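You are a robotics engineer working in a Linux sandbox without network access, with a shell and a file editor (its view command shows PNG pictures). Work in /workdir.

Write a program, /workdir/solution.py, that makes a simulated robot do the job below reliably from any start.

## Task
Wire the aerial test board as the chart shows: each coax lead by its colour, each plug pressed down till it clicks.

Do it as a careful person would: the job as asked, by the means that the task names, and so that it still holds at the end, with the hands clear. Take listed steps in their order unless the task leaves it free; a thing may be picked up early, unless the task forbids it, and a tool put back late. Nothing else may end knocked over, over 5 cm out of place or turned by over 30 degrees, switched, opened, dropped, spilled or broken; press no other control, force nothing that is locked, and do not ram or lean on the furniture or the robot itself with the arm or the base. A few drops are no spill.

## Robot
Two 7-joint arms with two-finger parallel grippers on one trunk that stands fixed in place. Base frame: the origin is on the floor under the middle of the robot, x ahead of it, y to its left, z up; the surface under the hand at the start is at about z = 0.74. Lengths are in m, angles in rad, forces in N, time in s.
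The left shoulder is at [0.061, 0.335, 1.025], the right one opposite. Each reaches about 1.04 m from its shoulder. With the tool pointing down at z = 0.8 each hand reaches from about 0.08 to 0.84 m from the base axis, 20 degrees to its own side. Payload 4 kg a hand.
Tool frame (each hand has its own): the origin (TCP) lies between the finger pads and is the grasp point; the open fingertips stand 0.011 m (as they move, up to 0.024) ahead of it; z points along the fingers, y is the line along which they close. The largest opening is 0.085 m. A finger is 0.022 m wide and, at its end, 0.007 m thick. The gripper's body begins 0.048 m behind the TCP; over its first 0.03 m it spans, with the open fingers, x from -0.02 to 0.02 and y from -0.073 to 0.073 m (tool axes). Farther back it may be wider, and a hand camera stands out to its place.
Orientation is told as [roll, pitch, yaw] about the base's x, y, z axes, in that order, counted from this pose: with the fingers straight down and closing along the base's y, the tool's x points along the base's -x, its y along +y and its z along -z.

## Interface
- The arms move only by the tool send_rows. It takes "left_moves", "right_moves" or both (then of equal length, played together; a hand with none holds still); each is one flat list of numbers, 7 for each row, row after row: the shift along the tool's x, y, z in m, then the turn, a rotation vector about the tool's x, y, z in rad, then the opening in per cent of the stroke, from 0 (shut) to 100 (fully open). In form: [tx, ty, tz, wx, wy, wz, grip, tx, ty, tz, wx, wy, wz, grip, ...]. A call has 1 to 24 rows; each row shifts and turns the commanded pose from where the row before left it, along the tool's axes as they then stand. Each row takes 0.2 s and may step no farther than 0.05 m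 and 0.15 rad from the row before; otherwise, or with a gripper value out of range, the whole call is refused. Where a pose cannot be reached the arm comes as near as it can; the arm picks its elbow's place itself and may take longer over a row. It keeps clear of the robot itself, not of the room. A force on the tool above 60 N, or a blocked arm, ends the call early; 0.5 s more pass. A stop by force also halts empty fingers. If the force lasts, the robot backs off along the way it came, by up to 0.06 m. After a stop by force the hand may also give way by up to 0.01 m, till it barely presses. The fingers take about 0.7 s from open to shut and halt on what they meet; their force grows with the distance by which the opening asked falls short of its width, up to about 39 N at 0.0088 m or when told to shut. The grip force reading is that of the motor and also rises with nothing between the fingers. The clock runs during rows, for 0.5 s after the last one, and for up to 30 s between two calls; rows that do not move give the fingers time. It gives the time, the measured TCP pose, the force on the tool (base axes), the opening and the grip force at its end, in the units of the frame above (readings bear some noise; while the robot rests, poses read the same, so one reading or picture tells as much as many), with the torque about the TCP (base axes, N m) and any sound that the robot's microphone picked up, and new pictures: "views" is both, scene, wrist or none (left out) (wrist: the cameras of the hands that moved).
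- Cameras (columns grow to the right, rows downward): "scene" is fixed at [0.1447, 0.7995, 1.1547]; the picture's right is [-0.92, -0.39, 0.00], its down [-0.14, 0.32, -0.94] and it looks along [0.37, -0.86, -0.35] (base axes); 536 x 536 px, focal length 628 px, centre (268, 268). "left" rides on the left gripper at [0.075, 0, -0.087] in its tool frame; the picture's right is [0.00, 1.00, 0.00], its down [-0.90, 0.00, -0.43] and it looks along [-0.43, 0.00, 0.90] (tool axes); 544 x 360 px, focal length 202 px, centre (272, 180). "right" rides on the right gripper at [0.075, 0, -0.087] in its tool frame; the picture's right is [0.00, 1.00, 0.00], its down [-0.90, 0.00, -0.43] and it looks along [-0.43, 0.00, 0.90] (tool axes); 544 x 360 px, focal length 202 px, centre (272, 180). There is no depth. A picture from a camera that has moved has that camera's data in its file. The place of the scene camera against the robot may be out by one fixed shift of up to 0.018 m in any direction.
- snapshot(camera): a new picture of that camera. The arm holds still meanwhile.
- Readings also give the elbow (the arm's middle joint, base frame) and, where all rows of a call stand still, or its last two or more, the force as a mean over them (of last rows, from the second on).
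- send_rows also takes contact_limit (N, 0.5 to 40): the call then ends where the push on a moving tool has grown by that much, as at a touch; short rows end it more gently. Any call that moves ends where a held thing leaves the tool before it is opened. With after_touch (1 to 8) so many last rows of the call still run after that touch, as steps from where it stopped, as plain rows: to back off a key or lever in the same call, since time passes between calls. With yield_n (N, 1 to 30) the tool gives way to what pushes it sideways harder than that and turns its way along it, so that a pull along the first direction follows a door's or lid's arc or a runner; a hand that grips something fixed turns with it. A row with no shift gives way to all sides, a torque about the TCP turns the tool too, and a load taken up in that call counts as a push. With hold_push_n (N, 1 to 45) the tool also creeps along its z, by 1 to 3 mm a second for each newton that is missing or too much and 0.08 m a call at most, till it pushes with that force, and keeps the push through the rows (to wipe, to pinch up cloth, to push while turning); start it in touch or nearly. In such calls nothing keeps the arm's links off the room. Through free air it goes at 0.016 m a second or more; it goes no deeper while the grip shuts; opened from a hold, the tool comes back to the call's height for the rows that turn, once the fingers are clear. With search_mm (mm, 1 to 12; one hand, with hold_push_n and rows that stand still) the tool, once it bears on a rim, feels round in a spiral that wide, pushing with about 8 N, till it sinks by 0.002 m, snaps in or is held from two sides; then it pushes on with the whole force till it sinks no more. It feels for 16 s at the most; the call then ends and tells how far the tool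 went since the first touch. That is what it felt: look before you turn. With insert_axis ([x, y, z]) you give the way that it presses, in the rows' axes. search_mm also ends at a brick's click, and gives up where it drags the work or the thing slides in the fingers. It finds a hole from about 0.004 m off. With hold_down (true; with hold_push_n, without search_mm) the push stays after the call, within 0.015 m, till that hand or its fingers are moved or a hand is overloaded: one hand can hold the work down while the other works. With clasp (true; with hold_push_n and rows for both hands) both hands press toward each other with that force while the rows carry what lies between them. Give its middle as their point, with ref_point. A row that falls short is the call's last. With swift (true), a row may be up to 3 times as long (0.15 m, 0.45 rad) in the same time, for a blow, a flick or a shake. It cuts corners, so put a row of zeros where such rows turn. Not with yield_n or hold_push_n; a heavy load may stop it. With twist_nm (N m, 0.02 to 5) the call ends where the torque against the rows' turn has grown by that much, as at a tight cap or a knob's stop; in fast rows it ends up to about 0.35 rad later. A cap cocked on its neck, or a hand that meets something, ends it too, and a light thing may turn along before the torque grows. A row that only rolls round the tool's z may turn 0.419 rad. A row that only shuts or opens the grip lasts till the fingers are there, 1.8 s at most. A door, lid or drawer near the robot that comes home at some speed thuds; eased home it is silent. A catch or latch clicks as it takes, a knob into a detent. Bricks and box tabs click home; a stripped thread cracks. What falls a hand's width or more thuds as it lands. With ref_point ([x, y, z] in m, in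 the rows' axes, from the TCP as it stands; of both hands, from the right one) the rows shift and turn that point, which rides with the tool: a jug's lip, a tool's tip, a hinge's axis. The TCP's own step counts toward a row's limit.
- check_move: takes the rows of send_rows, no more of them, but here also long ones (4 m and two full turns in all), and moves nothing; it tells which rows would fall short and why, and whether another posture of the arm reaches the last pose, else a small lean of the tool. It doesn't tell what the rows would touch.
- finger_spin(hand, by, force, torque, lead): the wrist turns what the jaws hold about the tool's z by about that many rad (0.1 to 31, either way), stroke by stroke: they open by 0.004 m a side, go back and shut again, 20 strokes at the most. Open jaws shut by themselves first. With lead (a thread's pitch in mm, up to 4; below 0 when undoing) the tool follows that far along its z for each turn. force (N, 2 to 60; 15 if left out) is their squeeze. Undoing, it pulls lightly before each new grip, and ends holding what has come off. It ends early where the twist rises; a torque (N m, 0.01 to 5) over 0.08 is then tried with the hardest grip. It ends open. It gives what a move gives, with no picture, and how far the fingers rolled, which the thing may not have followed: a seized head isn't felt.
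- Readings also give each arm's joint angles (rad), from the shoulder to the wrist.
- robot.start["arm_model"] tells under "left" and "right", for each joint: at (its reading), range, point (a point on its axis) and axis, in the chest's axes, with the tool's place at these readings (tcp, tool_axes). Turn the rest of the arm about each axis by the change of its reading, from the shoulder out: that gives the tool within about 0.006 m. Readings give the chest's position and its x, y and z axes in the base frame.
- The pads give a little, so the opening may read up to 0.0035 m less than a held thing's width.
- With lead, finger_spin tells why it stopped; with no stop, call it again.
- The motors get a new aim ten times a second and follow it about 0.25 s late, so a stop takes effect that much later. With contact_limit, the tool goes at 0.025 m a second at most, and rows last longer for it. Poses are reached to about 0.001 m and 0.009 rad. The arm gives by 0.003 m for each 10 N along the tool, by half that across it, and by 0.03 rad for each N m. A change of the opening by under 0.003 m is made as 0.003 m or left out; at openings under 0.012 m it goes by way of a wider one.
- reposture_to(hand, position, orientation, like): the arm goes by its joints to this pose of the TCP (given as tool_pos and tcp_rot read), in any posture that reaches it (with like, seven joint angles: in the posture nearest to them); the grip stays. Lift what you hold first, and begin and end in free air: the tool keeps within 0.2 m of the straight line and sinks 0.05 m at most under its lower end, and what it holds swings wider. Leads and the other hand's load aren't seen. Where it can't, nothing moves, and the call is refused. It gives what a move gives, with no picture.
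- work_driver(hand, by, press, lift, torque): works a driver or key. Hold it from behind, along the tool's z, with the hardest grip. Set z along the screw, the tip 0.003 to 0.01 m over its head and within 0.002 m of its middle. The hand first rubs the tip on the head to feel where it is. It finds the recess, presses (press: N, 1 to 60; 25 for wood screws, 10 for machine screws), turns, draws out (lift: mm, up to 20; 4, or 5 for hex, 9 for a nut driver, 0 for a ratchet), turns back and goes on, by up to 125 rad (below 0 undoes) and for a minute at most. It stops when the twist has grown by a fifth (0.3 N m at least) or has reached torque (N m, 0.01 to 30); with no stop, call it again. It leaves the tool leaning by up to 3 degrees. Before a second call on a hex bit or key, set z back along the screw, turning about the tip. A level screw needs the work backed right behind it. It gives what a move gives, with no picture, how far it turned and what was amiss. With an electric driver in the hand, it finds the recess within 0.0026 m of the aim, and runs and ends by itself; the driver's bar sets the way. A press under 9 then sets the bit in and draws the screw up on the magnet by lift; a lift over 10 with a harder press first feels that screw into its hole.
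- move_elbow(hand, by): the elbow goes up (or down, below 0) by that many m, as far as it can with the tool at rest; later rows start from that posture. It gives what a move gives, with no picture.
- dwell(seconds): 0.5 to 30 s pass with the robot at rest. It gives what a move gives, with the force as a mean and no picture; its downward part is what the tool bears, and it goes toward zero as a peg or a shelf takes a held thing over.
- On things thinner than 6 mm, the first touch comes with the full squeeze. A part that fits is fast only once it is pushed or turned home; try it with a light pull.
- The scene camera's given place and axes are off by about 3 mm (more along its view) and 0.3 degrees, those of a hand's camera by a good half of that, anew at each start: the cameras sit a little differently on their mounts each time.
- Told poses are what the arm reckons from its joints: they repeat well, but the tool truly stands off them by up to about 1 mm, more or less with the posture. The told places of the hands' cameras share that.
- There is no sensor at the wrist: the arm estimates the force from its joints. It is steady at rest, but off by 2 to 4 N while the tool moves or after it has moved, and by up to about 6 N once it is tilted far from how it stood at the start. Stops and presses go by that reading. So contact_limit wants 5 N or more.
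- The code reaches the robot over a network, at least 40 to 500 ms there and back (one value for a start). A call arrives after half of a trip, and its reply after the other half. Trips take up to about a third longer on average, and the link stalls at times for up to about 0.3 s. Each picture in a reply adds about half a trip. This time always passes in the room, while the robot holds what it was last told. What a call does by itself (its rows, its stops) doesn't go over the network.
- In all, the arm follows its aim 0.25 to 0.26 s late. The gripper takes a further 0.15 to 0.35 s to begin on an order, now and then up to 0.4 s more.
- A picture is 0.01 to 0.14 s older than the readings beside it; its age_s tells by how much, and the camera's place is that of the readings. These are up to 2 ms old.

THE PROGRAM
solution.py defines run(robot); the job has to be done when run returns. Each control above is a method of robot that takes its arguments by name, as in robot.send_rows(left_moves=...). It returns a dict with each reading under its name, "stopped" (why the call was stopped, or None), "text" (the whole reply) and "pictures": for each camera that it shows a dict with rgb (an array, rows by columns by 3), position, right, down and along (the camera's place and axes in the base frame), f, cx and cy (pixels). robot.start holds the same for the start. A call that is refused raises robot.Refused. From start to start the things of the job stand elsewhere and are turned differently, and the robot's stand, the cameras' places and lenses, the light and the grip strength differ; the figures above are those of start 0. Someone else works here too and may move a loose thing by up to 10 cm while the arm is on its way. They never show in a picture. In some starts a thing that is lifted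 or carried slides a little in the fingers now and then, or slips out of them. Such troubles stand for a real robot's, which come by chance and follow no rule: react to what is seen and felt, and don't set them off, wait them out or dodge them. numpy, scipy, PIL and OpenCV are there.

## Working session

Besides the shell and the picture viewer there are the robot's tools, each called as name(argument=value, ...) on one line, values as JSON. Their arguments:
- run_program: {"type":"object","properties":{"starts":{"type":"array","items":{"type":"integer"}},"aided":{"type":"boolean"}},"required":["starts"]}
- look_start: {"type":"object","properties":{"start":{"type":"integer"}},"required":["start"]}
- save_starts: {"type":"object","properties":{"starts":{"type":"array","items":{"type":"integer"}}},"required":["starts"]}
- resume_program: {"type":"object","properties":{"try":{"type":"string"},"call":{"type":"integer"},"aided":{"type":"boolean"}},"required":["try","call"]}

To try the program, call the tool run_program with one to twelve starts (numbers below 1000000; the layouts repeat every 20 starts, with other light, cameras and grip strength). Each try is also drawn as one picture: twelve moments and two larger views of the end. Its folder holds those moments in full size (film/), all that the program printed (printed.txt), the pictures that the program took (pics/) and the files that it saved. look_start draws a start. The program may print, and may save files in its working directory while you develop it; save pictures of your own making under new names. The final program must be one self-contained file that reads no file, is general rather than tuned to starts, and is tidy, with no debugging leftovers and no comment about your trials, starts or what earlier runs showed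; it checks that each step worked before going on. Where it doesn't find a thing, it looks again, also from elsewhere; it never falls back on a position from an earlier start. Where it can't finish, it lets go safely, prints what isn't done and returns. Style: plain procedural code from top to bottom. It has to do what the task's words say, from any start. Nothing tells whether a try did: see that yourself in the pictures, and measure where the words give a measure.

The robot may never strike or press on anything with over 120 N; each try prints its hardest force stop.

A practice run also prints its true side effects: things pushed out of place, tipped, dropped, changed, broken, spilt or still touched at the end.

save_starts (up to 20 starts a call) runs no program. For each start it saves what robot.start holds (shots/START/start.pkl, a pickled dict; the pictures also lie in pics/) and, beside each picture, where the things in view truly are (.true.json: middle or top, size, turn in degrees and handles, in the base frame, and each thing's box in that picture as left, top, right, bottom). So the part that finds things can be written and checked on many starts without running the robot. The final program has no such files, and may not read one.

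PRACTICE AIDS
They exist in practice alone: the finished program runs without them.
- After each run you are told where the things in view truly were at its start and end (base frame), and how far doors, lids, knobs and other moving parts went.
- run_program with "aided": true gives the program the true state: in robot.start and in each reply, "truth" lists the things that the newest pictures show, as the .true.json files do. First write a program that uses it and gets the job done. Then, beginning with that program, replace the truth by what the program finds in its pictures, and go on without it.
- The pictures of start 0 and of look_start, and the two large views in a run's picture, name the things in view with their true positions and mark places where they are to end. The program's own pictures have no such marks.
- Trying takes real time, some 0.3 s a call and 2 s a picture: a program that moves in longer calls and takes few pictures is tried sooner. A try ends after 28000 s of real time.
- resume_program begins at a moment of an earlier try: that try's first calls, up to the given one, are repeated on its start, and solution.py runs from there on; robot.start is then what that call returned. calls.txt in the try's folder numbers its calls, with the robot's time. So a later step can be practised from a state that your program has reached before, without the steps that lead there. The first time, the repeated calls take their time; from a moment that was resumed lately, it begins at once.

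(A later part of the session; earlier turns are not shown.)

```bash
cd /workdir && sed -n '331,$p' src/d_job.py
```

```text
def aimed_stance(job, hand):
    return np.r_[job.aims[hand][0], tool_angles(job.aims[hand][1])[1:]]


def let_go(job, hand, gap):
    """Open a little, draw back along the fingers and upward, then open wide."""
    set_fingers(job, hand, gap, 5)
    back = drawn_back(aimed_stance(job, hand), 0.045)
    move(job, hand, back, gap, step=0.015)
    move(job, hand, shifted(drawn_back(back, 0.04), 0.06 * UP), gap)
    set_fingers(job, hand, STROKE)


def sight_plug(job, colour, plan):
    """Measure the chosen plug again from close by, from both sides of it."""
    hover, views = grasp_stance(plan.plug, plan.lean, plan.side, HOVER), []
    for aside in (0.04, -0.04):
        stance = shifted(hover, aside * heading(plan.side + np.pi / 2))
        if clearance(job, plan.hand, carried(np.vstack([HAND_BALLS, finger_balls(STROKE)]), *pose_of(stance))) < 0.008:
            stance = hover
        move(job, plan.hand, stance, STROKE)
        views.append(snapshot(job, plan.hand))
    axis = plan.plug.axis
    plug = fit_plug(views, [bench_mask(job, view, colour) for view in views], plan.plug.middle,
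                    [(bearing(axis), -np.arcsin(axis[2]))])
    if not plug or plug.score < 0.6 or np.linalg.norm(plug.middle - plan.plug.middle) > 0.012 or plug.axis @ axis < 0.9:
        raise RuntimeError("the plug no longer lies where it was seen")
    plan.plug = plug
    if -plug.axis[2] < np.sin(STEEP):
        plan.side += wrap(grasp_yaws(plug)[0] - plan.side)


def pick_up(job, plan):
    """From over the plug, grip it and lift it a little: off the table, or out of its socket."""
    hand, grasp, source = plan.hand, grasp_stance(plan.plug, plan.lean, plan.side), plan.plug.socket
    move(job, hand, grasp_stance(plan.plug, plan.lean, plan.side, HOVER - 0.01), plan.gap, still=2)
    move(job, hand, grasp_stance(plan.plug, plan.lean, plan.side, 0.02), plan.gap)
    if move(job, hand, grasp, plan.gap, contact_limit=10):
        set_fingers(job, hand, 0, 6)
    if not holds_plug(job, hand):
        raise RuntimeError("the plug was not gripped cleanly")
    pops = job.pops
    move(job, hand, shifted(grasp, 0.04 * UP), 0, step=0.008)
    if source and (job.pops > pops or holds_plug(job, hand)):
        job.pops = pops
        job.seated.remove(source)
        job.raised.pop(source, None)
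    if not holds_plug(job, hand):
        raise RuntimeError("the plug slipped out of the fingers")


def slide_in_hand(job, colour, plan):
    """How far the held plug has slid toward its tip, as far as the hand's camera can tell."""
    if not holds_plug(job, plan.hand):
        raise RuntimeError("the plug slipped out of the fingers")
    view, (position, axes) = snapshot(job, plan.hand), measured_pose(job, plan.hand)
    upright = holding(plan.lean, np.zeros(3), np.pi / 2, 0)
    into_hand = axes @ pose_of(upright)[1].T
    shift, score = plug_shift(view, colour, position + into_hand @ (PLUG_MIDDLE * UP - upright[:3]), into_hand @ -UP)
    if score < 0.2:
        return 0
    if not -0.008 < shift < 0.012:
        raise RuntimeError("the plug does not sit rightly in the fingers")
    return shift


def push_down(job, hand, depth, force):
    """Go straight down, slowly, till the push has grown by this force.  Returns the hand's height."""
    move(job, hand, shifted(aimed_stance(job, hand), -depth * UP), 0, step=0.0015, contact_limit=force)
    job.aims[hand] = measured_pose(job, hand)
    return job.aims[hand][0][2]


def lean_down(job, hand, shifts, gap, **options):
    """Make these shifts while the hand bears straight down.  Returns the hand's height."""
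    axes = job.aims[hand][1]
    rows = [[*(shift @ axes), 0, 0, 0, 100 * gap / STROKE] for shift in shifts]
    take_note(job, hand, job.robot.send_rows(**{hand + "_moves": np.ravel(rows).tolist()}, insert_axis=(-UP @ axes).tolist(), **options), None)
    job.aims[hand] = measured_pose(job, hand)
    return job.aims[hand][0][2]


def place_hand(job, hand, stance):
    """Go to a stance close by, wherever the last push has left the hand."""
    if not swing(job, hand, pose_of(stance), joints(job, hand)):
        move(job, hand, stance, job.reply[hand + "_finger_gap"] * (not holds_plug(job, hand)))


def at_neck(job, name, lean, yaw):
    """The stance with the fingers' lowest edge at the neck of a plug that stands unclicked in a socket."""
    pitch = lean - np.pi / 2
    return np.r_[socket_top(job, name) + NECK_HEIGHT * UP - tool_axes(0, pitch, yaw) @ (FINGER_CORNER * [-1, 1, 1]), pitch, yaw]


def height_in_socket(job, hand, colour, name):
    """How far over its seat the hand's camera sees a plug in a socket, or None."""
    shift, score = plug_shift(snapshot(job, hand), colour, seated_middle(job, name) + CATCH * UP, -UP)
    return CATCH - shift if score > 0.45 else None


def push_by_neck(job, hand, name, neck):
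    """Bear on the shoulder of a plug that has stuck askew, and sway it till it stands straight and clicks."""
    clicks = job.clicks
    place_hand(job, hand, neck)
    if set_fingers(job, hand, NECK_GAP, 6) > NECK_GAP + 0.005:
        return
    height = lean_down(job, hand, np.zeros((5, 3)), NECK_GAP, hold_push_n=23)
    for sway in SWAYS:
        for _ in range(8):
            way = neck[:3] + turned(UP, neck[4]) @ np.r_[sway, 0] - job.aims[hand][0]
            way[2] = 0
            if (job.clicks > clicks or height < neck[2] - 0.013 or np.linalg.norm(way) < 0.001
                    or job.reply[hand + "_ft_force"] @ unit(way) < -9):
                break
            height = lean_down(job, hand, np.outer([0.001, 0.001, 0], unit(way)), NECK_GAP, hold_push_n=23)
    if job.clicks > clicks:
        job.raised.pop(name)


def press_home(job, colour, plan):
    """Put the held plug into its socket, by feel if need be, and push till it clicks."""
    hand, clicks = plan.hand, job.clicks
    for width in (3, 5, 8):
        place_hand(job, hand, shifted(plan.goal, 0.018 * UP))
        rim = shifted(plan.goal, slide_in_hand(job, colour, plan) * UP)
        move(job, hand, shifted(rim, 0.005 * UP), 0, step=0.005, contact_limit=8)
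        height = push_down(job, hand, 0.018, 8)
        if height > rim[2] - 0.0035:
            height = lean_down(job, hand, np.zeros((5, 3)), 0, hold_push_n=9, search_mm=width)
        if height < rim[2] - 0.002:
            push_down(job, hand, 0.024, 25)
            if job.clicks > clicks:
                break
            seen = height_in_socket(job, hand, colour, plan.socket)
            if height < rim[2] - 0.0035 if seen is None else seen < CATCH + 0.003:
                break
        move(job, hand, shifted(aimed_stance(job, hand), 0.02 * UP), 0, step=0.008)
    else:
        raise RuntimeError("the plug did not find its socket")
    job.seated.add(plan.socket)
    job.bends[plan.socket] = plan.goal[4] + plan.bend
    if job.clicks == clicks:
        job.raised[plan.socket] = CATCH
        set_fingers(job, hand, 0.023, 5)
        push_by_neck(job, hand, plan.socket, at_neck(job, plan.socket, plan.lean, plan.goal[4]))


def press_again(job, colour, name, chance):
    """Look closely at a plug that may not be home, and push it down if it is not."""
    costs = [(cost + chance(), hand, lean, yaw) for hand in HANDS for lean in LEANS for yaw, cost in
             zip(YAWS, seat_costs(SimpleNamespace(**{**vars(job), "seated": job.seated - {name}}), hand, lean, name))]
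    for cost, hand, lean, yaw in sorted(costs)[:20]:
        neck = at_neck(job, name, lean, yaw)
        postures = route_postures(job, hand, route([drawn_back(neck, HOVER), neck]), False)
        if np.isfinite(cost) and postures is not None:
            break
    else:
        raise RuntimeError(f"no hand reaches the plug in {name}")
    take_turn(job, hand)
    travel(job, hand, drawn_back(neck, HOVER), postures[0])
    try:
        move(job, hand, drawn_back(neck, HOVER - 0.01), 0.032, still=2)
        move(job, hand, neck, 0.032, contact_limit=8)
        seen = height_in_socket(job, hand, colour, name)
        if seen is None or seen > 2 * CATCH:
            job.seated.remove(name)
        if name not in job.seated or seen < CATCH / 2:
            job.raised.pop(name)
        else:
            push_by_neck(job, hand, name, neck)
    finally:
        let_go(job, hand, 0.032)


def put_down(job, plan, corners):
    """Lay a held plug on the table again: a first plug on the landing place, a second where it lay."""
    here = aimed_stance(job, plan.hand)
    nearest = np.argmin([np.linalg.norm(corner[:3] - here[:3]) for corner in corners])
    here[4] = corners[nearest][4] + wrap(here[4] - corners[nearest][4])
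    way = corners[nearest::-1]
    if plan.landing is not None:
        way = [corners[nearest], corners[-2], holding(plan.lean, plan.landing + (0.04 + PLUG_RADIUS) * UP, 0, corners[-1][4])]
    follow(job, plan.hand, [here] + way)
    move(job, plan.hand, shifted(way[-1], -0.038 * UP), 0, contact_limit=8)


def carry_out(job, colour, plan):
    """Go to the planned plug, grip it, bring it to its goal and leave it there."""
    take_turn(job, plan.hand)
    travel(job, plan.hand, high_over(plan), plan.posture)
    if plan.plug.socket is None:
        job.hints[colour] = [np.r_[plan.plug.middle[:2], TABLE]]
        sight_plug(job, colour, plan)
    corners = carry_corners(job, plan)
    try:
        pick_up(job, plan)
        follow(job, plan.hand, corners)
        if plan.landing is not None:
            job.landed[colour].append(plan.landing)
            job.hints[colour] = [np.r_[(0.6 * plan.landing + 0.4 * plan.goal[:3])[:2], TABLE]]
        if plan.socket:
            press_home(job, colour, plan)
        else:
            move(job, plan.hand, shifted(plan.goal, 0.002 * UP), 0, contact_limit=8)
    except RuntimeError:
        if holds_plug(job, plan.hand):
            put_down(job, plan, corners)
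        job.hints[colour] = [np.r_[job.aims[plan.hand][0][:2], TABLE]] + job.hints[colour]
        raise
    finally:
        let_go(job, plan.hand, plan.gap)


def seat_again(job, colour, name, clutter, chance):
    """Draw the plug out of a socket and seat it afresh; a loose second plug is set down anew on the way."""
    plug = SimpleNamespace(middle=seated_middle(job, name) + job.raised.get(name, 0) * UP, axis=-UP, score=1.0, socket=name)
    without = SimpleNamespace(**{**vars(job), "seated": job.seated - {name}})
    plan = choose_plan(without, colour, [plug], socket_goals(without, colour, clutter, chance), clutter, chance)
    if plan is None:
        raise RuntimeError(f"no hand can take the plug in {name}")
    carry_out(job, colour, plan)


def advance_lead(job, colour, stuck, chance):
    """Seat one more plug of a lead.  If there is no way to, or if that has failed again and again, lay the lead anew."""
    anchors = [name for name in job.wiring[colour] if name in job.seated]
    for name in anchors:
        if name in job.raised:
            return press_again(job, colour, name, chance)
    plugs, clutter = survey(job, colour, 4 if anchors else 10)
    plan = plugs and not stuck and choose_plan(job, colour, plugs, socket_goals(job, colour, clutter, chance), clutter, chance)
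    if not plan and anchors:
        return seat_again(job, colour, anchors[0], clutter, chance)
    if not plugs:
        raise RuntimeError("no loose plug was found")
    plan = plan or choose_plan(job, colour, plugs, table_goals(job, colour, clutter), clutter, chance)
    if not plan:
        raise RuntimeError("no hand can take a plug")
    carry_out(job, colour, plan)


def check_sockets(job):
    """Look at the seated plugs from both sides and from above.  Note those that are gone and, after a pop, those in doubt."""
    views, popped = [], job.pops
    for side in (1, -1, 0):
        for u, pitch in ((-0.13, -0.55), (-0.11, -0.4), (-0.09, -0.2)) if side else ((-0.03, 0),):
            eye = to_base(job.board, (u, 0.16 * side, 0.19 if side else 0.36))
            try:
                views.append((side, look(job, HANDS[side < 0], eye, pitch, job.board[2] - 0.5 * side)))
                break
            except RuntimeError:
                continue
    job.pops -= popped
    for colour, ends in job.wiring.items():
        for name in job.seated.intersection(ends):
            fits = [(side, *plug_shift(view, colour, seated_middle(job, name), -UP)) for side, view in views]
            if all(score < 0.45 for _, _, score in fits) and any(socket_pixel(view, socket_top(job, name)) is not None for _, view in views):
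                job.seated.remove(name)
                job.raised.pop(name, None)
            elif popped and not any(side and score > 0.6 and shift > -CATCH / 2 for side, shift, score in fits):
                job.raised[name] = CATCH


def unwired(job, colour):
    return [name for name in job.wiring[colour] if name not in job.seated or name in job.raised]


def wire_lead(job, colour, dice):
    failures = 0
    for attempt in range(9):
        if job.pops:
            check_sockets(job)
        if not unwired(job, colour):
            return
        try:
            advance_lead(job, colour, failures % 3 == 2, lambda: 0.7 * max(0, attempt - 1) * dice.random())
            failures = 0
        except RuntimeError as trouble:
            print(f"{colour} lead: {trouble}")
            failures += 1


def lead_order(job):
    """From right to left, first the leads to the back row, then those that arch over them along the front row."""
    places = {colour: np.array([SOCKETS[name] for name in ends]) for colour, ends in job.wiring.items()}
    return sorted(places, key=lambda colour: (-places[colour][:, 0].max(), places[colour][:, 1].min()))


def wire_board(job):
    dice = np.random.default_rng(0)
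    for _ in range(3):
        for colour in lead_order(job):
            wire_lead(job, colour, dice)
        check_sockets(job)
        if not any(unwired(job, colour) for colour in job.wiring):
            return


def run(robot):
    job = SimpleNamespace(robot=robot, reply=robot.start, clicks=0, pops=0, seated=set(), raised={}, bends={}, wiring={}, hints={}, landed={colour: [] for colour in HUES},
                          arms={hand: arm_model(robot.start, hand) for hand in HANDS},
                          mounts={hand: np.zeros(6) for hand in HANDS},
                          board=np.array([0.45, 0.0, 0.0]), chart=np.array([0.65, 0.0, 0.0]))
    job.aims = {hand: measured_pose(job, hand) for hand in HANDS}
    job.idle = {hand: arm_balls(job.arms[hand], joints(job, hand)[None])[0] for hand in HANDS}
    try:
        views = find_board(job)
        read_chart(job)
        job.hints = {colour: plug_spots(job, views, colour) for colour in HUES}
        wire_board(job)
        for hand in HANDS:
            rest(job, hand)
    except RuntimeError as trouble:
        print(f"stopped: {trouble}")
    missing = [f"{colour} to {name}" for colour in job.wiring for name in unwired(job, colour)]
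    if missing or not job.wiring:
        print("not done:", ", ".join(missing) or "no lead is wired")
    else:
        print("done: all leads are wired as the chart shows, and every plug has clicked")
```

```bash
cd /workdir && cat src/b_see.py
```

```text
# ---------------------------------------------------------------- pictures

def ramp(value, low, high):
    return np.clip((value - low) / (high - low), 0, 1)


def develop(picture):
    """A hand's picture, white-balanced and split into hue, saturation and brightness."""
    rgb = picture["rgb"].astype(np.float32) / 255
    height, width = rgb.shape[:2]
    clear = np.ones((height, width), np.uint8)
    outline = np.array(FINGER_OUTLINE, np.int32)
    cv2.fillPoly(clear, [outline], 0)
    cv2.fillPoly(clear, [outline * [-1, 1] + [width, 0]], 0)
    brightest, dullest = rgb.max(2), rgb.min(2)
    grey = (dullest > 0.78 * brightest) & (brightest > 0.25) & (brightest < 0.9) & (clear > 0)
    if grey.sum() > 2000:
        cast = np.median(rgb[grey] / rgb[grey].mean(1, keepdims=True), 0)
        balanced = rgb / cast.astype(np.float32)
        rgb = np.where(rgb > 0.98, balanced.max(2, keepdims=True), balanced)
    hue, saturation, brightness = cv2.split(cv2.cvtColor(cv2.GaussianBlur(rgb, (0, 0), 0.5), cv2.COLOR_RGB2HSV))
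    hue -= (hue < 75) * 14.5 * (brightness - 0.65)  # the camera makes bright warm colours yellower
    axes = np.stack([picture["right"], picture["down"], picture["along"]], 1)
    return SimpleNamespace(hue=hue, saturation=saturation, brightness=brightness, grey=rgb.mean(2),
                           clear=clear.astype(np.float32), eye=np.array(picture["position"]), axes=axes,
                           f=picture["f"], centre=np.array([picture["cx"], picture["cy"]]) - 0.5)


def remounted(view, mount):
    """The view with its camera shifted and turned by the six numbers of a mounting error."""
    place = {"eye": view.eye + view.axes @ mount[:3], "axes": view.axes @ Rotation.from_rotvec(mount[3:]).as_matrix()}
    return SimpleNamespace(**{**vars(view), **place})


def project(view, points):
    local = (points - view.eye) @ view.axes
    return view.centre + view.f * local[..., :2] / np.maximum(local[..., 2:], 1e-3)


def rays(view, pixels):
    flat = (pixels - view.centre) / view.f
    return unit(np.concatenate([flat, np.ones_like(flat[..., :1])], -1) @ view.axes.T)


def at_height(view, pixels, height):
    way = rays(view, pixels)
    return view.eye + way * (height - view.eye[2]) / np.minimum(way[..., 2:], -1e-3)


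def sample(image, view, points):
    """The image's values where the points appear in it, and zero outside."""
    column, row = np.moveaxis(np.rint(np.clip(project(view, points), -1, 1e4)).astype(int), -1, 0)
    return np.pad(image, 1)[np.minimum(row + 1, image.shape[0] + 1), np.minimum(column + 1, image.shape[1] + 1)]


def lead_mask(view, colour):
    """How surely each pixel has a lead's colour, from 0 to 1.  A glare with the colour on both sides counts as that colour."""
    low, high = HUES[colour]
    hue = (view.hue - (low + high) / 2 + 180) % 360 - 180
    strength = view.saturation * (1 + ramp(view.brightness, 0.85, 0.95))
    mask = ramp((high - low) / 2 - np.abs(hue), -1.5, 1.5) * ramp(strength, 0.15, 0.4) * ramp(view.brightness, 0.05, 0.1)
    bridged = cv2.morphologyEx(mask, cv2.MORPH_CLOSE, np.ones((13, 13), np.uint8))
    return np.where((view.brightness > 0.97) & (view.saturation < 0.2), bridged, mask)


def surface_masks(view):
    """The pixels that may belong to each of the surfaces that the board and the chart are known by."""
    warm = (view.hue > 15) & (view.hue < 46)
    return {"orange": warm & (view.saturation > 0.6), "wood": warm & (view.saturation > 0.22) & (view.saturation < 0.7),
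            "azure": (view.hue > 190) & (view.hue < 220) & (view.saturation > 0.3), "plain": view.saturation < 0.25}


def patch_points(patch, step):
    """A grid over a patch given as (colour, from, to, from, to, ...)."""
    first, second = (np.linspace(low, high, 2 + int((high - low) / step)) for low, high in (patch[1:3], patch[3:5]))
    return [grid.ravel() for grid in np.meshgrid(first, second)]


def match_stand(views, pattern, middle, reach):
    """The stand (x, y, yaw) within reach of the middle at which a pattern of (colour, points)
    agrees best with the views, and that agreement, 1 at the most."""
    masks = [surface_masks(view) for view in views]
    best, steps = np.array(middle, float), np.array([0.012, 0.012, 0.09])
    for spans in (np.array(reach), steps * 2.01, steps * 0.67):
        xs, ys, yaws = (best[k] + steps[k] * np.arange(-(spans[k] // steps[k]), spans[k] // steps[k] + 1) for k in range(3))
        shifts = np.stack([grid.ravel() for grid in np.meshgrid(xs, ys, [0.0])], -1)
        scores = np.zeros((len(yaws), len(shifts)))
        for row, yaw in zip(scores, yaws):
            for colour, points in pattern:
                where = to_base((0, 0, yaw), points) + shifts[:, None]
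                seen = sum(sample(view.clear, view, where).mean(1) for view in views)
                agree = sum(sample(view.clear * mask[colour], view, where).mean(1) for view, mask in zip(views, masks))
                row += np.log(agree / np.maximum(seen, 0.5) + 0.05) * (1 if colour in ("orange", "azure") else 0.4)
        row, column = np.unravel_index(scores.argmax(), scores.shape)
        best, steps = np.array([*shifts[column, :2], yaws[row]]), steps / 3
    weight = sum(1 if colour in ("orange", "azure") else 0.4 for colour, _ in pattern)
    return best, np.exp(scores.max() / weight) - 0.05


def match_board(views):
    pattern = []
    for patch in BOARD_PATCHES:
        u, v = patch_points(patch, 0.025)
        pattern.append((patch[0], np.stack([u, v, np.full_like(u, patch[5])], -1)))
    return match_stand(views, pattern, (0.45, 0.0, 0.0), (0.2, 0.3, 0.4))


def match_chart(views, middle, reach):
    pattern = [(patch[0], on_sheet(*patch_points(patch, 0.02))) for patch in CHART_PATCHES]
    return match_stand(views, pattern, middle, reach)


def socket_pixel(view, top):
    """Where the dark disc in a bright ring that tops a socket appears, near the given point; or None."""
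    step, half, slack = 0.00025, 26, 32
    line = np.arange(-half - slack, half + slack + 1) * step
    grid = top + np.stack(np.meshgrid(line, line, [0.0]), -1)[:, :, 0]
    if sample(view.clear, view, grid[slack:-slack, slack:-slack]).min() == 0:
        return None
    pixels = project(view, grid).astype(np.float32)
    radius = np.hypot(*np.meshgrid(line[slack:-slack], line[slack:-slack])).astype(np.float32)
    patch = cv2.remap(view.grey, pixels[..., 0], pixels[..., 1], cv2.INTER_CUBIC)
    fit = np.nan_to_num(cv2.matchTemplate(patch, ramp(radius, 0.0042, 0.0052), cv2.TM_CCOEFF_NORMED,
                                          mask=np.float32(radius < 0.0062)), posinf=0)
    row, column = np.unravel_index(fit.argmax(), fit.shape)
    return pixels[row + half, column + half] if fit.max() > 0.8 else None


def fit_board(board, views):
    """Refine the board's stand and both cameras' mounting errors on the sockets in (hand, view) pairs.

    Returns the stand, the errors and how many sightings of each hand agree with them."""
    guess = np.r_[board, np.zeros(12)]
    for _ in range(2):
        sightings = []
        for hand, view in views:
            first = 3 + 6 * HANDS.index(hand)
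            for place in SOCKETS.values():
                pixel = socket_pixel(remounted(view, guess[first:first + 6]), to_base(guess[:3], place))
                if pixel is not None:
                    sightings.append((first, view, place, pixel))

        def misses(x):
            gaps = [project(remounted(view, x[first:first + 6]), to_base(x[:3], place)) - pixel
                    for first, view, place, pixel in sightings]
            return np.concatenate(gaps + [0.4 * x[3:] / np.tile([0.002] * 3 + [0.003] * 3, 2)])

        guess = least_squares(misses, guess, loss="cauchy", f_scale=0.7, x_scale=0.001).x
    close = np.hypot(*misses(guess)[:-12].reshape(-1, 2).T) < 1.2
    counts = [sum(ok and seen[0] == first for ok, seen in zip(close, sightings)) for first in (3, 9)]
    return guess[:3], dict(zip(HANDS, guess[3:].reshape(2, 6))), dict(zip(HANDS, counts))


def read_wiring(view, chart):
    """The two sockets that the chart marks in each colour, or None where it is not plain to read."""
    names, colours = list(SOCKETS), list(HUES) * 2
    u, v, _ = np.array(list(SOCKETS.values())).T
    dots = np.stack([0.094 + 0.83 * u, 1.08 * v], -1)
    disc = np.array([(0, 0), (1, 0), (-1, 0), (0, 1), (0, -1), (0.7, 0.7), (0.7, -0.7), (-0.7, 0.7), (-0.7, -0.7)]) * 0.003
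    masks = [lead_mask(view, colour) * view.clear for colour in colours]
    best, wiring = 0.6, None
    slips = np.linspace(-0.008, 0.008, 9)
    for slip in np.stack(np.meshgrid(slips, slips, [0, -0.03, 0.03]), -1).reshape(-1, 3):
        points = to_base(chart + slip, on_sheet(*np.moveaxis(dots[:, None] + disc, -1, 0)))
        shares = np.array([sample(mask, view, points).mean(1) for mask in masks])
        rows, columns = linear_sum_assignment(-shares)
        if shares[rows, columns].min() > best:
            best = shares[rows, columns].min()
            wiring = {colour: sorted(names[columns[row]] for row in rows if colours[row] == colour) for colour in HUES}
    return wiring


def plug_cover(middle, axis, eye, ways, blur, swell):
    """How far the coloured part of a plug, blurred and swollen by so much, covers each ray from the eye: 0 to 1."""
    offset = middle - eye
    cos = ways @ axis
    sin = np.sqrt(np.maximum(1 - cos ** 2, 1e-4))
    beside = np.abs(np.cross(ways, axis) @ offset) / sin
    back = PLUG_MIDDLE - ((ways @ offset) * cos - offset @ axis) / sin ** 2
    start, end, radius = np.array(PLUG_PARTS).T[..., None]
    bulge = np.abs(cos) * np.sqrt(np.maximum(radius ** 2 - beside ** 2, 0))
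    outside = np.maximum(beside - radius, np.maximum(start - back, back - end) * sin - bulge)
    outside = np.maximum(outside[1:].min(0), np.where(cos < 0, -outside[0], -1))
    return 0.5 - 0.5 * np.tanh((outside - swell) / blur)


def plug_axis(yaw, dip):
    return np.cos(dip) * heading(yaw) - np.sin(dip) * UP


def resting_height(dip):
    """The height of a plug's middle when it touches the table."""
    return TABLE + max((PLUG_MIDDLE - end) * np.sin(dip) + part[2] * abs(np.cos(dip)) for part in PLUG_PARTS[:2] for end in part[:2])


def plug_window(view, mask, middle):
    """The rays near a plug's middle that the fingers leave clear, the mask's values there and a pixel's size."""
    size = np.linalg.norm(middle - view.eye) / view.f
    span = np.arange(-int(0.045 / size), int(0.045 / size) + 1)
    pixels = np.stack(np.meshgrid(span, span), -1).reshape(-1, 2) + np.rint(project(view, middle)).astype(int)
    pixels = pixels[np.all((pixels >= 0) & (pixels < mask.shape[::-1]), 1)]
    ways = rays(view, pixels)
    keep = (np.linalg.norm(np.cross(ways, middle - view.eye), axis=1) < 0.03) & (view.clear[pixels[:, 1], pixels[:, 0]] > 0)
    return ways[keep], mask[pixels[keep, 1], pixels[keep, 0]], size


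def overlap(cover, near, mask):
    """The share that a plug's cover and the mask near it have in common."""
    return (cover * mask).sum() / (np.maximum(cover, mask * np.minimum(1, 2 * near)).sum() + 1e-6)


def plug_shift(view, colour, middle, axis):
    """How far toward its tip a plug stands from where it is expected, and its score there.

    The shoulder makes half of the score, since it catches the light when the barrel is in the shade."""
    ways, mask, size = plug_window(view, lead_mask(view, colour), middle)
    shifts, scores = np.arange(-0.014, 0.0141, 0.0005), []
    for shift in shifts:
        layers = np.array([plug_cover(middle + shift * axis, axis, view.eye, ways, blur, 0.2 * size) for blur in (0.55 * size, 0.004)] + [mask])
        shoulder = np.linalg.norm(np.cross(ways, middle + (shift - SHOULDER) * axis - view.eye), axis=1) < 0.0085
        scores.append((overlap(*layers) + overlap(*layers[:, shoulder])) / 2)
    return shifts[np.argmax(scores)], max(scores)


def fit_plug(views, masks, middle, starts):
    """Fit a plug to the masks near a point, trying each (yaw, dip) in starts.  Returns it, or None.

    The plug has a middle, an axis that points to its tip, and a score: its overlap with the masks."""
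    windows = [(view.eye, *plug_window(view, mask, middle)) for view, mask in zip(views, masks)]
    if min(len(window[1]) for window in windows) < 50:
        return None

    def covers(x, blur):
        return [plug_cover(x[:3], plug_axis(*x[3:5]), eye, ways, max(blur, 0.55 * size), swell * size)
                for (eye, ways, _, size), swell in zip(windows, x[5:])]

    def misses(x, blur):
        sunk = max(0, resting_height(x[4]) - x[2])
        return np.concatenate([cover - window[2] for cover, window in zip(covers(x, blur), windows)]
                              + [[sunk * 10000], (x[5:] - 0.2) * (30 if blur else 3)])

    scale = [0.001] * 3 + [0.05] * 2 + [0.5] * len(views)
    rough = [least_squares(misses, np.r_[middle, start, [0.2] * len(views)], args=(0.002,), x_scale=scale, max_nfev=12)
             for start in starts]
    fine = [least_squares(misses, fit.x, args=(0,), x_scale=scale, max_nfev=15)
            for fit in sorted(rough, key=lambda fit: fit.cost)[:2]]
    x = min(fine, key=lambda fit: fit.cost).x
    score = min(overlap(cover, near, window[2]) for cover, near, window in zip(covers(x, 0), covers(x, 0.004), windows))
    ends = x[:3] + np.outer([0.02, 0, -0.02], plug_axis(*x[3:5]))
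    if min(sample(view.clear, view, ends).min() for view in views) == 0 or np.abs(x[5:]).max() > 1.5:
        return None
    if x[2] < TABLE + PLUG_RADIUS + 0.0015 and abs(x[4]) < 0.12:
        x[2], x[4] = TABLE + PLUG_RADIUS, 0
    return SimpleNamespace(middle=x[:3], axis=plug_axis(*x[3:5]), score=score, socket=None)


def over_board(job, view, pixels):
    """Which of the pixels show the board or lie in front of it."""
    over = np.zeros(len(pixels), bool)
    for u0, u1, v0, v1, top in BOXES.values():
        for height in (0, top / 2, top):
            u, v, _ = from_base(job.board, at_height(view, pixels, TABLE + height)).T
            over |= (u > u0 - 0.003) & (u < u1 + 0.003) & (v > v0 - 0.003) & (v < v1 + 0.003)
    return over


def bench_mask(job, view, colour):
    """The lead's mask without the chart, the pale colours of the board and the floor, and what lies beyond the bench."""
    mask = lead_mask(view, colour) * view.clear
    pixels = np.stack([columns, rows], -1)
    u, v, _ = from_base(job.board, at_height(view, pixels, TABLE + 0.02)).T
    away = (u < FRONT_EDGE - 0.08) | (u > BACK_WALL) | (v < RIGHT_WALL) | (v > LEFT_EDGE)
    if colour in ("yellow", "blue"):
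        away |= (over_board(job, view, pixels) | (u < FRONT_EDGE + 0.02)) & (view.saturation[rows, columns] < 0.45)
    for height in (0.03, 0.07, 0.11, 0.16, 0.22):
        x, y, z = from_base(job.chart, at_height(view, pixels, TABLE + height)).T
        away |= (x > z * np.tan(CHART_LEAN)) & (np.abs(y) < CHART_HALF_WIDTH - 0.015) & (view.eye[2] > TABLE + height)
    mask[rows[away], columns[away]] = 0
    return mask


def thickness(mask):
    """Each pixel's distance from the edge of the mask, with glints filled in."""
    solid = cv2.morphologyEx(np.uint8(mask > 0.5), cv2.MORPH_CLOSE, np.ones((2, 2), np.uint8))
    return cv2.distanceTransform(solid, cv2.DIST_L2, 5)


def find_plugs(job, views, colour):
    """The loose plugs of a colour that both views show, the clearest first."""
    masks = [bench_mask(job, view, colour) for view in views]
    depths = [thickness(mask) for mask in masks]
    rows, columns = np.nonzero(depths[0] >= 2)
    pixels = np.stack([columns, rows], -1)
    points = np.concatenate([at_height(views[0], pixels, TABLE + height) for height in np.arange(PLUG_RADIUS, 0.1, 0.004)])
    radii = np.array([sample(depth, view, points) * ((points - view.eye) @ view.axes[:, 2]) / view.f
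                      for view, depth in zip(views, depths)])
    likely = (radii.min(0) > 0.005) & (radii.max(0) < 0.0115)
    standing = [seated_middle(job, name) for name in job.seated & set(job.wiring[colour])]
    for middle in standing:
        likely &= np.linalg.norm(points - middle, axis=1) > 0.02
    points, merit = points[likely], (radii.min(0) - 0.03 * points[:, 2])[likely]
    plugs = []
    for _ in range(8):
        if len(points) == 0:
            break
        near = np.linalg.norm(points - points[merit.argmax()], axis=1) < 0.016
        level = near & (np.abs(points[:, 2] - points[merit.argmax(), 2]) < 0.001)
        middle = points[level].mean(0)
        yaw = bearing(np.linalg.svd(points[level] - middle, full_matrices=False)[2][0])
        plug = fit_plug(views, masks, middle, [(yaw + quarter * np.pi / 2, 0) for quarter in range(4)] + [(yaw, 0.8), (yaw + np.pi, 0.8)])
        if (plug and plug.score > 0.6 and all(np.linalg.norm(plug.middle - other.middle) > 0.012 for other in plugs)
                and all(np.linalg.norm(plug.middle - other) > 0.035 for other in standing)):
            plugs.append(plug)
            near |= np.linalg.norm(np.cross(unit(points - views[0].eye), plug.middle - views[0].eye), axis=1) < 0.012
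        points, merit = points[~near], merit[~near]
    return sorted(plugs, key=lambda plug: -plug.score)[:2]


def table_clutter(job, view, colour):
    """Points of a lead that lie on the table, as rows of x, y and the lead's thickness there."""
    depth = thickness(bench_mask(job, view, colour))
    rows, columns = np.nonzero(depth)
    pixels = np.stack([columns, rows], -1)
    points = at_height(view, pixels, TABLE + 0.005)
    widest = cv2.dilate(depth, np.ones((9, 9), np.uint8))[rows, columns]
    points[:, 2] = 2 * widest * ((points - view.eye) @ view.axes[:, 2]) / view.f
    return points[~over_board(job, view, pixels)]
```

```bash
cd /workdir && cat x6.py; echo ------; cat dev.py; echo -----; cat x1.py; echo ----; cat build.sh; cat ed.py; echo ----; cat pp.py; ls runs | tail -20
```

```text
def neck_try(job, hand, neck, ahead, gap):
    clicks = job.clicks; n0 = _S.n; h = heading(neck[4])
    place_hand(job, hand, shifted(neck, ahead * h))
    if set_fingers(job, hand, gap, 6) > 0.012: return 'thick', 0
    height = lean_down(job, hand, np.zeros((5, 3)), gap, hold_push_n=23)
    s = 1 if ahead >= 0 else -1
    for k, sway in enumerate(((-0.004, 0), (0.005, 0), (0.004, 0.002), (-0.005, 0.002), (-0.004, -0.002), (0.005, -0.002))):
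        for _ in range(8):
            way = neck[:3] + turned(UP, neck[4]) @ np.r_[sway, 0] * s - job.aims[hand][0]; way[2] = 0
            if job.clicks > clicks: return 'click%d' % k, _S.n - n0
            if height < neck[2] - 0.013: return 'slid%d' % k, _S.n - n0
            if np.linalg.norm(way) < 0.001 or job.reply[hand + "_ft_force"] @ unit(way) < -9: break
            height = lean_down(job, hand, np.outer([0.001, 0.001, 0], unit(way)), gap, hold_push_n=23)
    return 'none', _S.n - n0
def wire_board(job):
    dice = np.random.default_rng(int(job.board[0] * 1e6))
    for colour in (('yellow', 'red') if dice.random() < .5 else ('purple', 'blue')):
        _S.colour = colour
        plugs, clutter = survey(job, colour, 4)
        plan = plugs and choose_plan(job, colour, plugs, socket_goals(job, colour, clutter, lambda: 0), clutter, lambda: 0)
        if plan: break
    hand, name = plan.hand, plan.socket
    take_turn(job, hand); travel(job, hand, grasp_stance(plan.plug, plan.lean, plan.side, HOVER), plan.posture)
    sight_plug(job, colour, plan); corners = carry_corners(job, plan); pick_up(job, plan); follow(job, hand, corners)
    yaw = plan.goal[4]; goal = plan.goal.copy()
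    def truth():
        job.robot.snapshot(camera=hand)
        T = [p[0] - seated_middle(job, name) for p in _tp(colour) if np.linalg.norm(p[0] - seated_middle(job, name)) < .03]
        return np.round(T[0] @ turned(UP, yaw) * 1000, 1) if T else None
    for trial in range(26):
        if not holds_plug(job, hand): log('LOST'); break
        place_hand(job, hand, shifted(goal, 0.018 * UP)); slide = slide_in_hand(job, colour, plan)
        tilt = np.radians(dice.uniform(4, 8)) * (1 if dice.random() < .7 else -1)
        rim = holding(plan.lean, socket_top(job, name) + slide * UP, np.pi / 2 - tilt, yaw); clicks = job.clicks
        move(job, hand, shifted(rim, 0.005 * UP), 0, step=0.005, contact_limit=8)
        height = push_down(job, hand, 0.018, 8)
        if height > rim[2] - 0.0035: height = lean_down(job, hand, np.zeros((5, 3)), 0, hold_push_n=9, search_mm=5)
        if height > rim[2] - 0.002: move(job, hand, shifted(aimed_stance(job, hand), 0.02 * UP), 0, step=0.008); log('MISSED'); continue
        push_down(job, hand, 0.024, 25); off = (job.aims[hand][0] - goal[:3]) @ heading(yaw)
        set_fingers(job, hand, 0.023, 5)
        if job.clicks == clicks:
            stuck = truth(); V = dice.integers(4); gap = (0, 0.007)[V % 2]; pops = job.pops
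            ahead = np.clip(off + 0.0015, -0.004, 0.005) if V < 2 else 0
            res = neck_try(job, hand, at_neck(job, name, plan.lean, yaw), ahead, gap)
            z = job.aims[hand][0][2]
            if gap == 0: lean_down(job, hand, np.zeros((2, 3)), 0.012, hold_push_n=6)
            z1 = job.aims[hand][0][2]
            set_fingers(job, hand, 0.026, 5)
            log('JAM', V, res[0], res[1], 'tilt %.0f off %.1f' % (np.degrees(tilt), off * 1000), 'stuck', stuck, 'pop', job.pops - pops, 'dz %.1f %.1f' % ((z1 - z) * 1000, (measured_pose(job, hand)[0][2] - z1) * 1000), 'end', truth())
            if not res[0].startswith('click'):
                res = neck_try(job, hand, at_neck(job, name, plan.lean, yaw), 0.001, 0); log('SECOND', res); lean_down(job, hand, np.zeros((2, 3)), 0.012, hold_push_n=6); set_fingers(job, hand, 0.026, 5)
        else: log('DIRECT %.0f' % np.degrees(tilt))
        seat = shifted(goal, -PIN_LENGTH * UP + (CATCH * UP if job.clicks == job.pops else 0))
        place_hand(job, hand, seat); set_fingers(job, hand, 0, 6)
        move(job, hand, shifted(goal, 0.018 * UP), 0, step=0.006)
    raise SystemExit
------


# ================================================================ DEV HOOKS
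import time as _time, pickle as _pickle, traceback as _tb
np.set_printoptions(precision=4, suppress=True, linewidth=200)
_LOG = open('log.txt', 'w')
_S = SimpleNamespace(t=0, n=0, pic=0, job=None, plan=None, truth=[], t0=_time.time(), colour=None)
WATCH = False
def log(*a): print(f'[{_S.t:6.1f} #{_S.n}]', *a, file=_LOG, flush=True)
def _tp(colour):
    return [(np.array(t['centre']), t['yaw'] - 90, 90 - t['tilt']) for t in _S.truth if t['name'] == colour + ' coax plug']
def _fmt(p): return f'{p.middle} yaw {np.degrees(np.arctan2(p.axis[1], p.axis[0])):.0f} dip {-np.degrees(np.arcsin(p.axis[2])):.0f} score {p.score:.2f}'
def _err(p, colour):
    T = _tp(colour)
    if not T: return ''
    c, y, d = min(T, key=lambda t: np.linalg.norm(t[0] - p.middle))
    return f' ERR {np.round((p.middle - c) * 1000, 1)} dyaw {np.degrees(wrap(np.arctan2(p.axis[1], p.axis[0]) - np.radians(y))):.0f} truedip {d}'
class _Proxy:
    def __init__(s, robot): s._r = robot; s.start = robot.start; s.Refused = robot.Refused
    def __getattr__(s, name):
        def call(**k):
            try: r = getattr(s._r, name)(**k)
            except s.Refused as e: log('REFUSED', name, e); raise
            _S.n += 1; _S.t = r.get('time_s', _S.t)
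            if r.get('pictures'):
                _S.truth = r.get('truth', []); _S.pic += 1
            extra = [l for l in r['text'].split('\n') if l and not l.startswith(('left_', 'right_', 'chest', 'time_s')) and 'joints allow' not in l]
            h = k.get('hand') or ('left' if 'left_moves' in k else 'right')
            if name == 'snapshot': log('   snap', k['camera'], 'pic', _S.pic, [l for l in extra if 'heard' in l])
            else:
                dq = np.abs(np.array(r[h + '_joint angles']) - k['like']).max() if 'like' in k else 0
                log('  ', name[:4], h[0], r[h + '_tool_pos'], np.degrees(r[h + '_tcp_rot']).round(), 'F', r[h + '_ft_force'], 'gap', r[h + '_finger_gap'], 'G', r[h + '_grasp_force'], f'dq{dq:.2f}' if dq > .2 else '', ' | '.join(extra)[:400], 'Q', np.round(r[h + '_joint angles'], 2))
            return r
        return call
def _wrapf(name, before=None, after=None):
    f = globals()[name]
    def g(*a, **k):
        if before: before(*a, **k)
        r = f(*a, **k)
        if after: after(r, *a, **k)
        return r
    globals()[name] = g
def _inhand(job, hand, cam):
    cam and listen(job, job.robot.snapshot(camera=cam)); p, R = measured_pose(job, hand); plan = _S.plan
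    st = grasp_stance(plan.plug, plan.lean, plan.side); want = (plan.plug.middle - st[:3]) @ pose_of(st)[1]
    for c, y, d in _tp(_S.colour):
        if np.linalg.norm(c - p) < 0.04: log('INHAND off', np.round(((c - p) @ R - want) * 1000, 1), 'dip', d, 'want %.0f' % np.degrees(plan.lean - tool_angles(R)[1]))
        else: log('OTHER', c, 'rel', (c - p) @ turned(UP, tool_angles(R)[2]), 'yaw', y, 'dip', d)
def _a_board(r, job): _S.job = job; log('BOARD', job.board, job.mounts)
_wrapf('find_board', after=_a_board)
_wrapf('fit_board', after=lambda r, *a: log('fit_board', r[0], r[2]))
_wrapf('match_chart', after=lambda r, *a: log('match_chart', r, [t for t in _S.truth if 'chart' in t['name']]))
_wrapf('find_plugs', after=lambda r, job, v, c: [log('FOUND', c, _fmt(p) + _err(p, c)) for p in r] or log('FOUND none', c, _tp(c)))
def _b_seat(job, colour, *a):
    _S.colour = colour; _pickle.dump(({k: v for k, v in vars(job).items() if k != 'robot'}, _S.n), open(f'state_{_S.n}.pkl', 'wb')); log('=== SEAT', colour, 'real %.0f' % (_time.time() - _S.t0))
_wrapf('advance_lead', before=_b_seat)
def _a_plan(p, job, *a):
    _S.plan = p
    if not p: return log('PLAN NONE')
    log('PLAN', p.hand, p.socket, 'tilt', p.tilt, 'cost %.1f lean %.0f gyaw %.0f yaw %.0f gap %.3f' % (p.cost, *np.degrees([p.lean, p.side, p.goal[4]]), p.gap), 'land', p.landing if p.landing is None else p.landing[:2], 'plug', p.plug.middle, 'sense', p.sense, 'bend %.0f' % np.degrees(wrap(p.bend)), 'top', socket_top(job, p.socket)[:2] if p.socket else '')
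_wrapf('choose_plan', after=_a_plan)
_wrapf('seat_again', before=lambda job, c, n, *a: log('AGAIN', c, n))
_wrapf('sight_plug', after=lambda r, job, c, plan: log('SIGHT', _fmt(plan.plug) + _err(plan.plug, c)))
def _a_pick(r, job, plan):
    if WATCH: _inhand(job, plan.hand, plan.hand)
_wrapf('pick_up', after=_a_pick)
def _a_swing(r, job, hand, *a):
    if WATCH > 1 and holds_plug(job, hand): _inhand(job, hand, 'scene')
_wrapf('swing', after=_a_swing)
def _a_slide(r, job, c, plan): log('SLIDE %.1f' % (r * 1000)); _inhand(job, plan.hand, None)
_wrapf('slide_in_hand', after=_a_slide)
_wrapf('plug_shift', after=lambda r, v, c, m, a: log('shift', _S.colour, m, np.round(r, 4)))
_wrapf('lean_down', before=lambda *a, **k: 'search_mm' in k and log('FEEL_', k))
_wrapf('push_by_neck', before=lambda *a: log('ROCK_', a[2]))
_wrapf('press_again', before=lambda job, c, n, *a: log('REPRESS', n))
_wrapf('height_in_socket', after=lambda r, job, h, c, n: log('HEIGHT', r, 'true', [np.round(p[0] - seated_middle(job, n), 4) for p in _tp(c) if np.linalg.norm(p[0] - seated_middle(job, n)) < .03]))
_wrapf('press_home', after=lambda r, job, c, plan: log('PRESSED off', np.round((measured_pose(job, plan.hand)[0] - plan.goal[:3]) * 1000 + [0, 0, 10], 1), 'UNCLICKED' if plan.socket in job.raised else ''))
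_wrapf('check_sockets', after=lambda r, job: log('CHECKED', len(job.seated), job.raised))
_print = print
def print(*a, **k):
    if not k: log('PRINT', *a)
    _print(*a, **k)
_run = run
RESUME = None
def _resume(robot):
    state, _S.n = _pickle.load(open(RESUME, 'rb')); job = SimpleNamespace(robot=robot, **state); _S.job = job
    job.bends = getattr(job, 'bends', {n: 0 for n in SOCKETS}); wire_board(job); [rest(job, h) for h in HANDS]; print('left', [unwired(job, c) for c in job.wiring])
def run(robot):
    try: (_resume if RESUME else _run)(_Proxy(robot))
    except Exception: log(_tb.format_exc()); raise
    finally: log('END real %.0f' % (_time.time() - _S.t0))
-----
WATCH = 1
_S.bad = 0
MAXBAD = 5
def _count(*a):
    _S.bad += 1
    if _S.bad > MAXBAD: log('GIVE UP'); raise SystemExit
_wrapf('seat_again', before=_count)
_p2 = print
def print(*a, **k):
    _p2(*a, **k)
    if not k: _count()
----
#!/bin/bash
# build.sh [dev files...] -> solution.py
cd /workdir; cat src/a_head.py src/b_see.py src/c_arm.py src/d_job.py > core.py; cat core.py "$@" > solution.py; python3 -c "import ast;ast.parse(open('/workdir/solution.py').read())"
def sub(f,a,b):
    s=open(f).read(); assert s.count(a)==1,(f,a,s.count(a)); open(f,'w').write(s.replace(a,b))
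def cut(f,a,b,new):
    s=open(f).read(); i,j=s.index(a),(s.index(b) if b else len(s)); assert i<j; open(f,'w').write(s[:i]+new+s[j:])
A,B,C,D=('src/'+x for x in('a_head.py','b_see.py','c_arm.py','d_job.py'))
----
import sys,re,glob,numpy as np
# per-plug summary: pp.py run... ; one line per advance_lead
SH={'amplifier ':'amp','earth block ':'ear','splitter ':'spl','source ':'src','meter ':'met'}
def arr(s): return np.array(s.split(),float)
W=lambda a:(a+180)%360-180
ONLYBAD='-b' in sys.argv
for a in [x for x in sys.argv[1:] if x[0]!='-']:
  for f in sorted(glob.glob(f'runs/{a}*/log.txt')):
    print('##',f.split('/')[1]);txt=open(f).read();prev=None
    for blk in re.split(r'(?=\[ *[\d.]+ #\d+\] === SEAT)',txt)[1:]:
        m=re.match(r'\[ *[\d.]+ #(\d+)\] === SEAT (\w+)',blk);out=[f'#{m[1]} {m[2][:3]}'];c=m[2];bad=False
        n=len(re.findall(r'FOUND',blk));first=True
        for l in blk.split('\n'):
            if (m:=re.search(r'FOUND none',l)): out.append('-')
            elif (m:=re.search(r'FOUND \w+ \[(.*?)\] yaw (\S+) dip (\S+)',l)):
                if prev and prev[0]==c and first:
                    d=arr(m[1])[:2]-prev[1];out.append('[r%.2f b%+.0f t%+.0f d%s]'%(np.hypot(*d),W(np.degrees(np.arctan2(d[1],d[0]))-prev[2]),W(float(m[2])-prev[2]),m[3]));first=False
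            elif 'PLAN NONE' in l: out.append('NONE');bad=True
            elif (m:=re.search(r'PLAN (\w)\w+ (.*?) tilt (\S+) cost (\S+) lean (\S+) gyaw (\S+) yaw (\S+) gap \S+ land (None|\[.*?\]).*bend (\S+) top ?(?:\[(.*?)\])?',l)):
                s=m[2]
                for k,v in SH.items(): s=s.replace(k,v)
                o=f'{m[1].upper()} {s.replace(" ","")} c{m[4]} {m[5]}/{m[6]}>{m[7]}';prev=None;o+={'1':'+','-1':'-'}.get(re.search(r'sense (\S+)',l+' sense 0')[1],'')
                if m[8]!='None' and m[10]:
                    d=arr(m[8][1:-1])-arr(m[10]);b=np.degrees(np.arctan2(d[1],d[0]));o+=' land%.0f nat%+.0f'%(b,W(float(m[7])+float(m[9])-b));prev=(c,arr(m[10]),b)
                out.append(o)
            elif 'AGAIN' in l: out.append('AGAIN');bad=True
            elif (m:=re.search(r'SLIDE (\S+)',l)):
                if abs(float(m[1]))>3: out.append('s'+m[1])
            elif 'FEEL_' in l: out.append('F')
            elif 'ROCK_' in l: out.append('R')
            elif (m:=re.search(r'PRESSED off \[(.*?)\]',l)): out.append('UNCL' if 'UNCL' in l else 'OK%.0f'%arr(m[1])[2]);bad|='UNCL' in l
            elif 'REPRESS' in l: out.append(l[l.index('REPRESS'):]);bad=True
            elif (m:=re.search(r'PRINT (?:\w+ lead: )?(?:the )?(.*)',l)): out.append('!'+m[1][:32]);bad=True
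            elif 'CHECKED' in l: out.append(l[l.index('CHECKED'):][:60])
            elif 'REFUSED' in l: out+=['REF']*(out[-1]!='REF');bad=True
            elif (m:=re.search(r'#(\d+)\].*(pop|thud|Error|left the tool|above 60|blocked)',l)): out.append(m[2]+'#'+m[1]);bad=True
        if bad or not ONLYBAD: print(' '.join(out))
023_start6
023_start8
024_start0
024_start2
024_start3
024_start5
024_start8
025_start1
026_start13
026_start16
026_start2
026_start6
026_start8
026_start9
027_start0
027_start1
027_start13
027_start6
027_start8
027_start9
```

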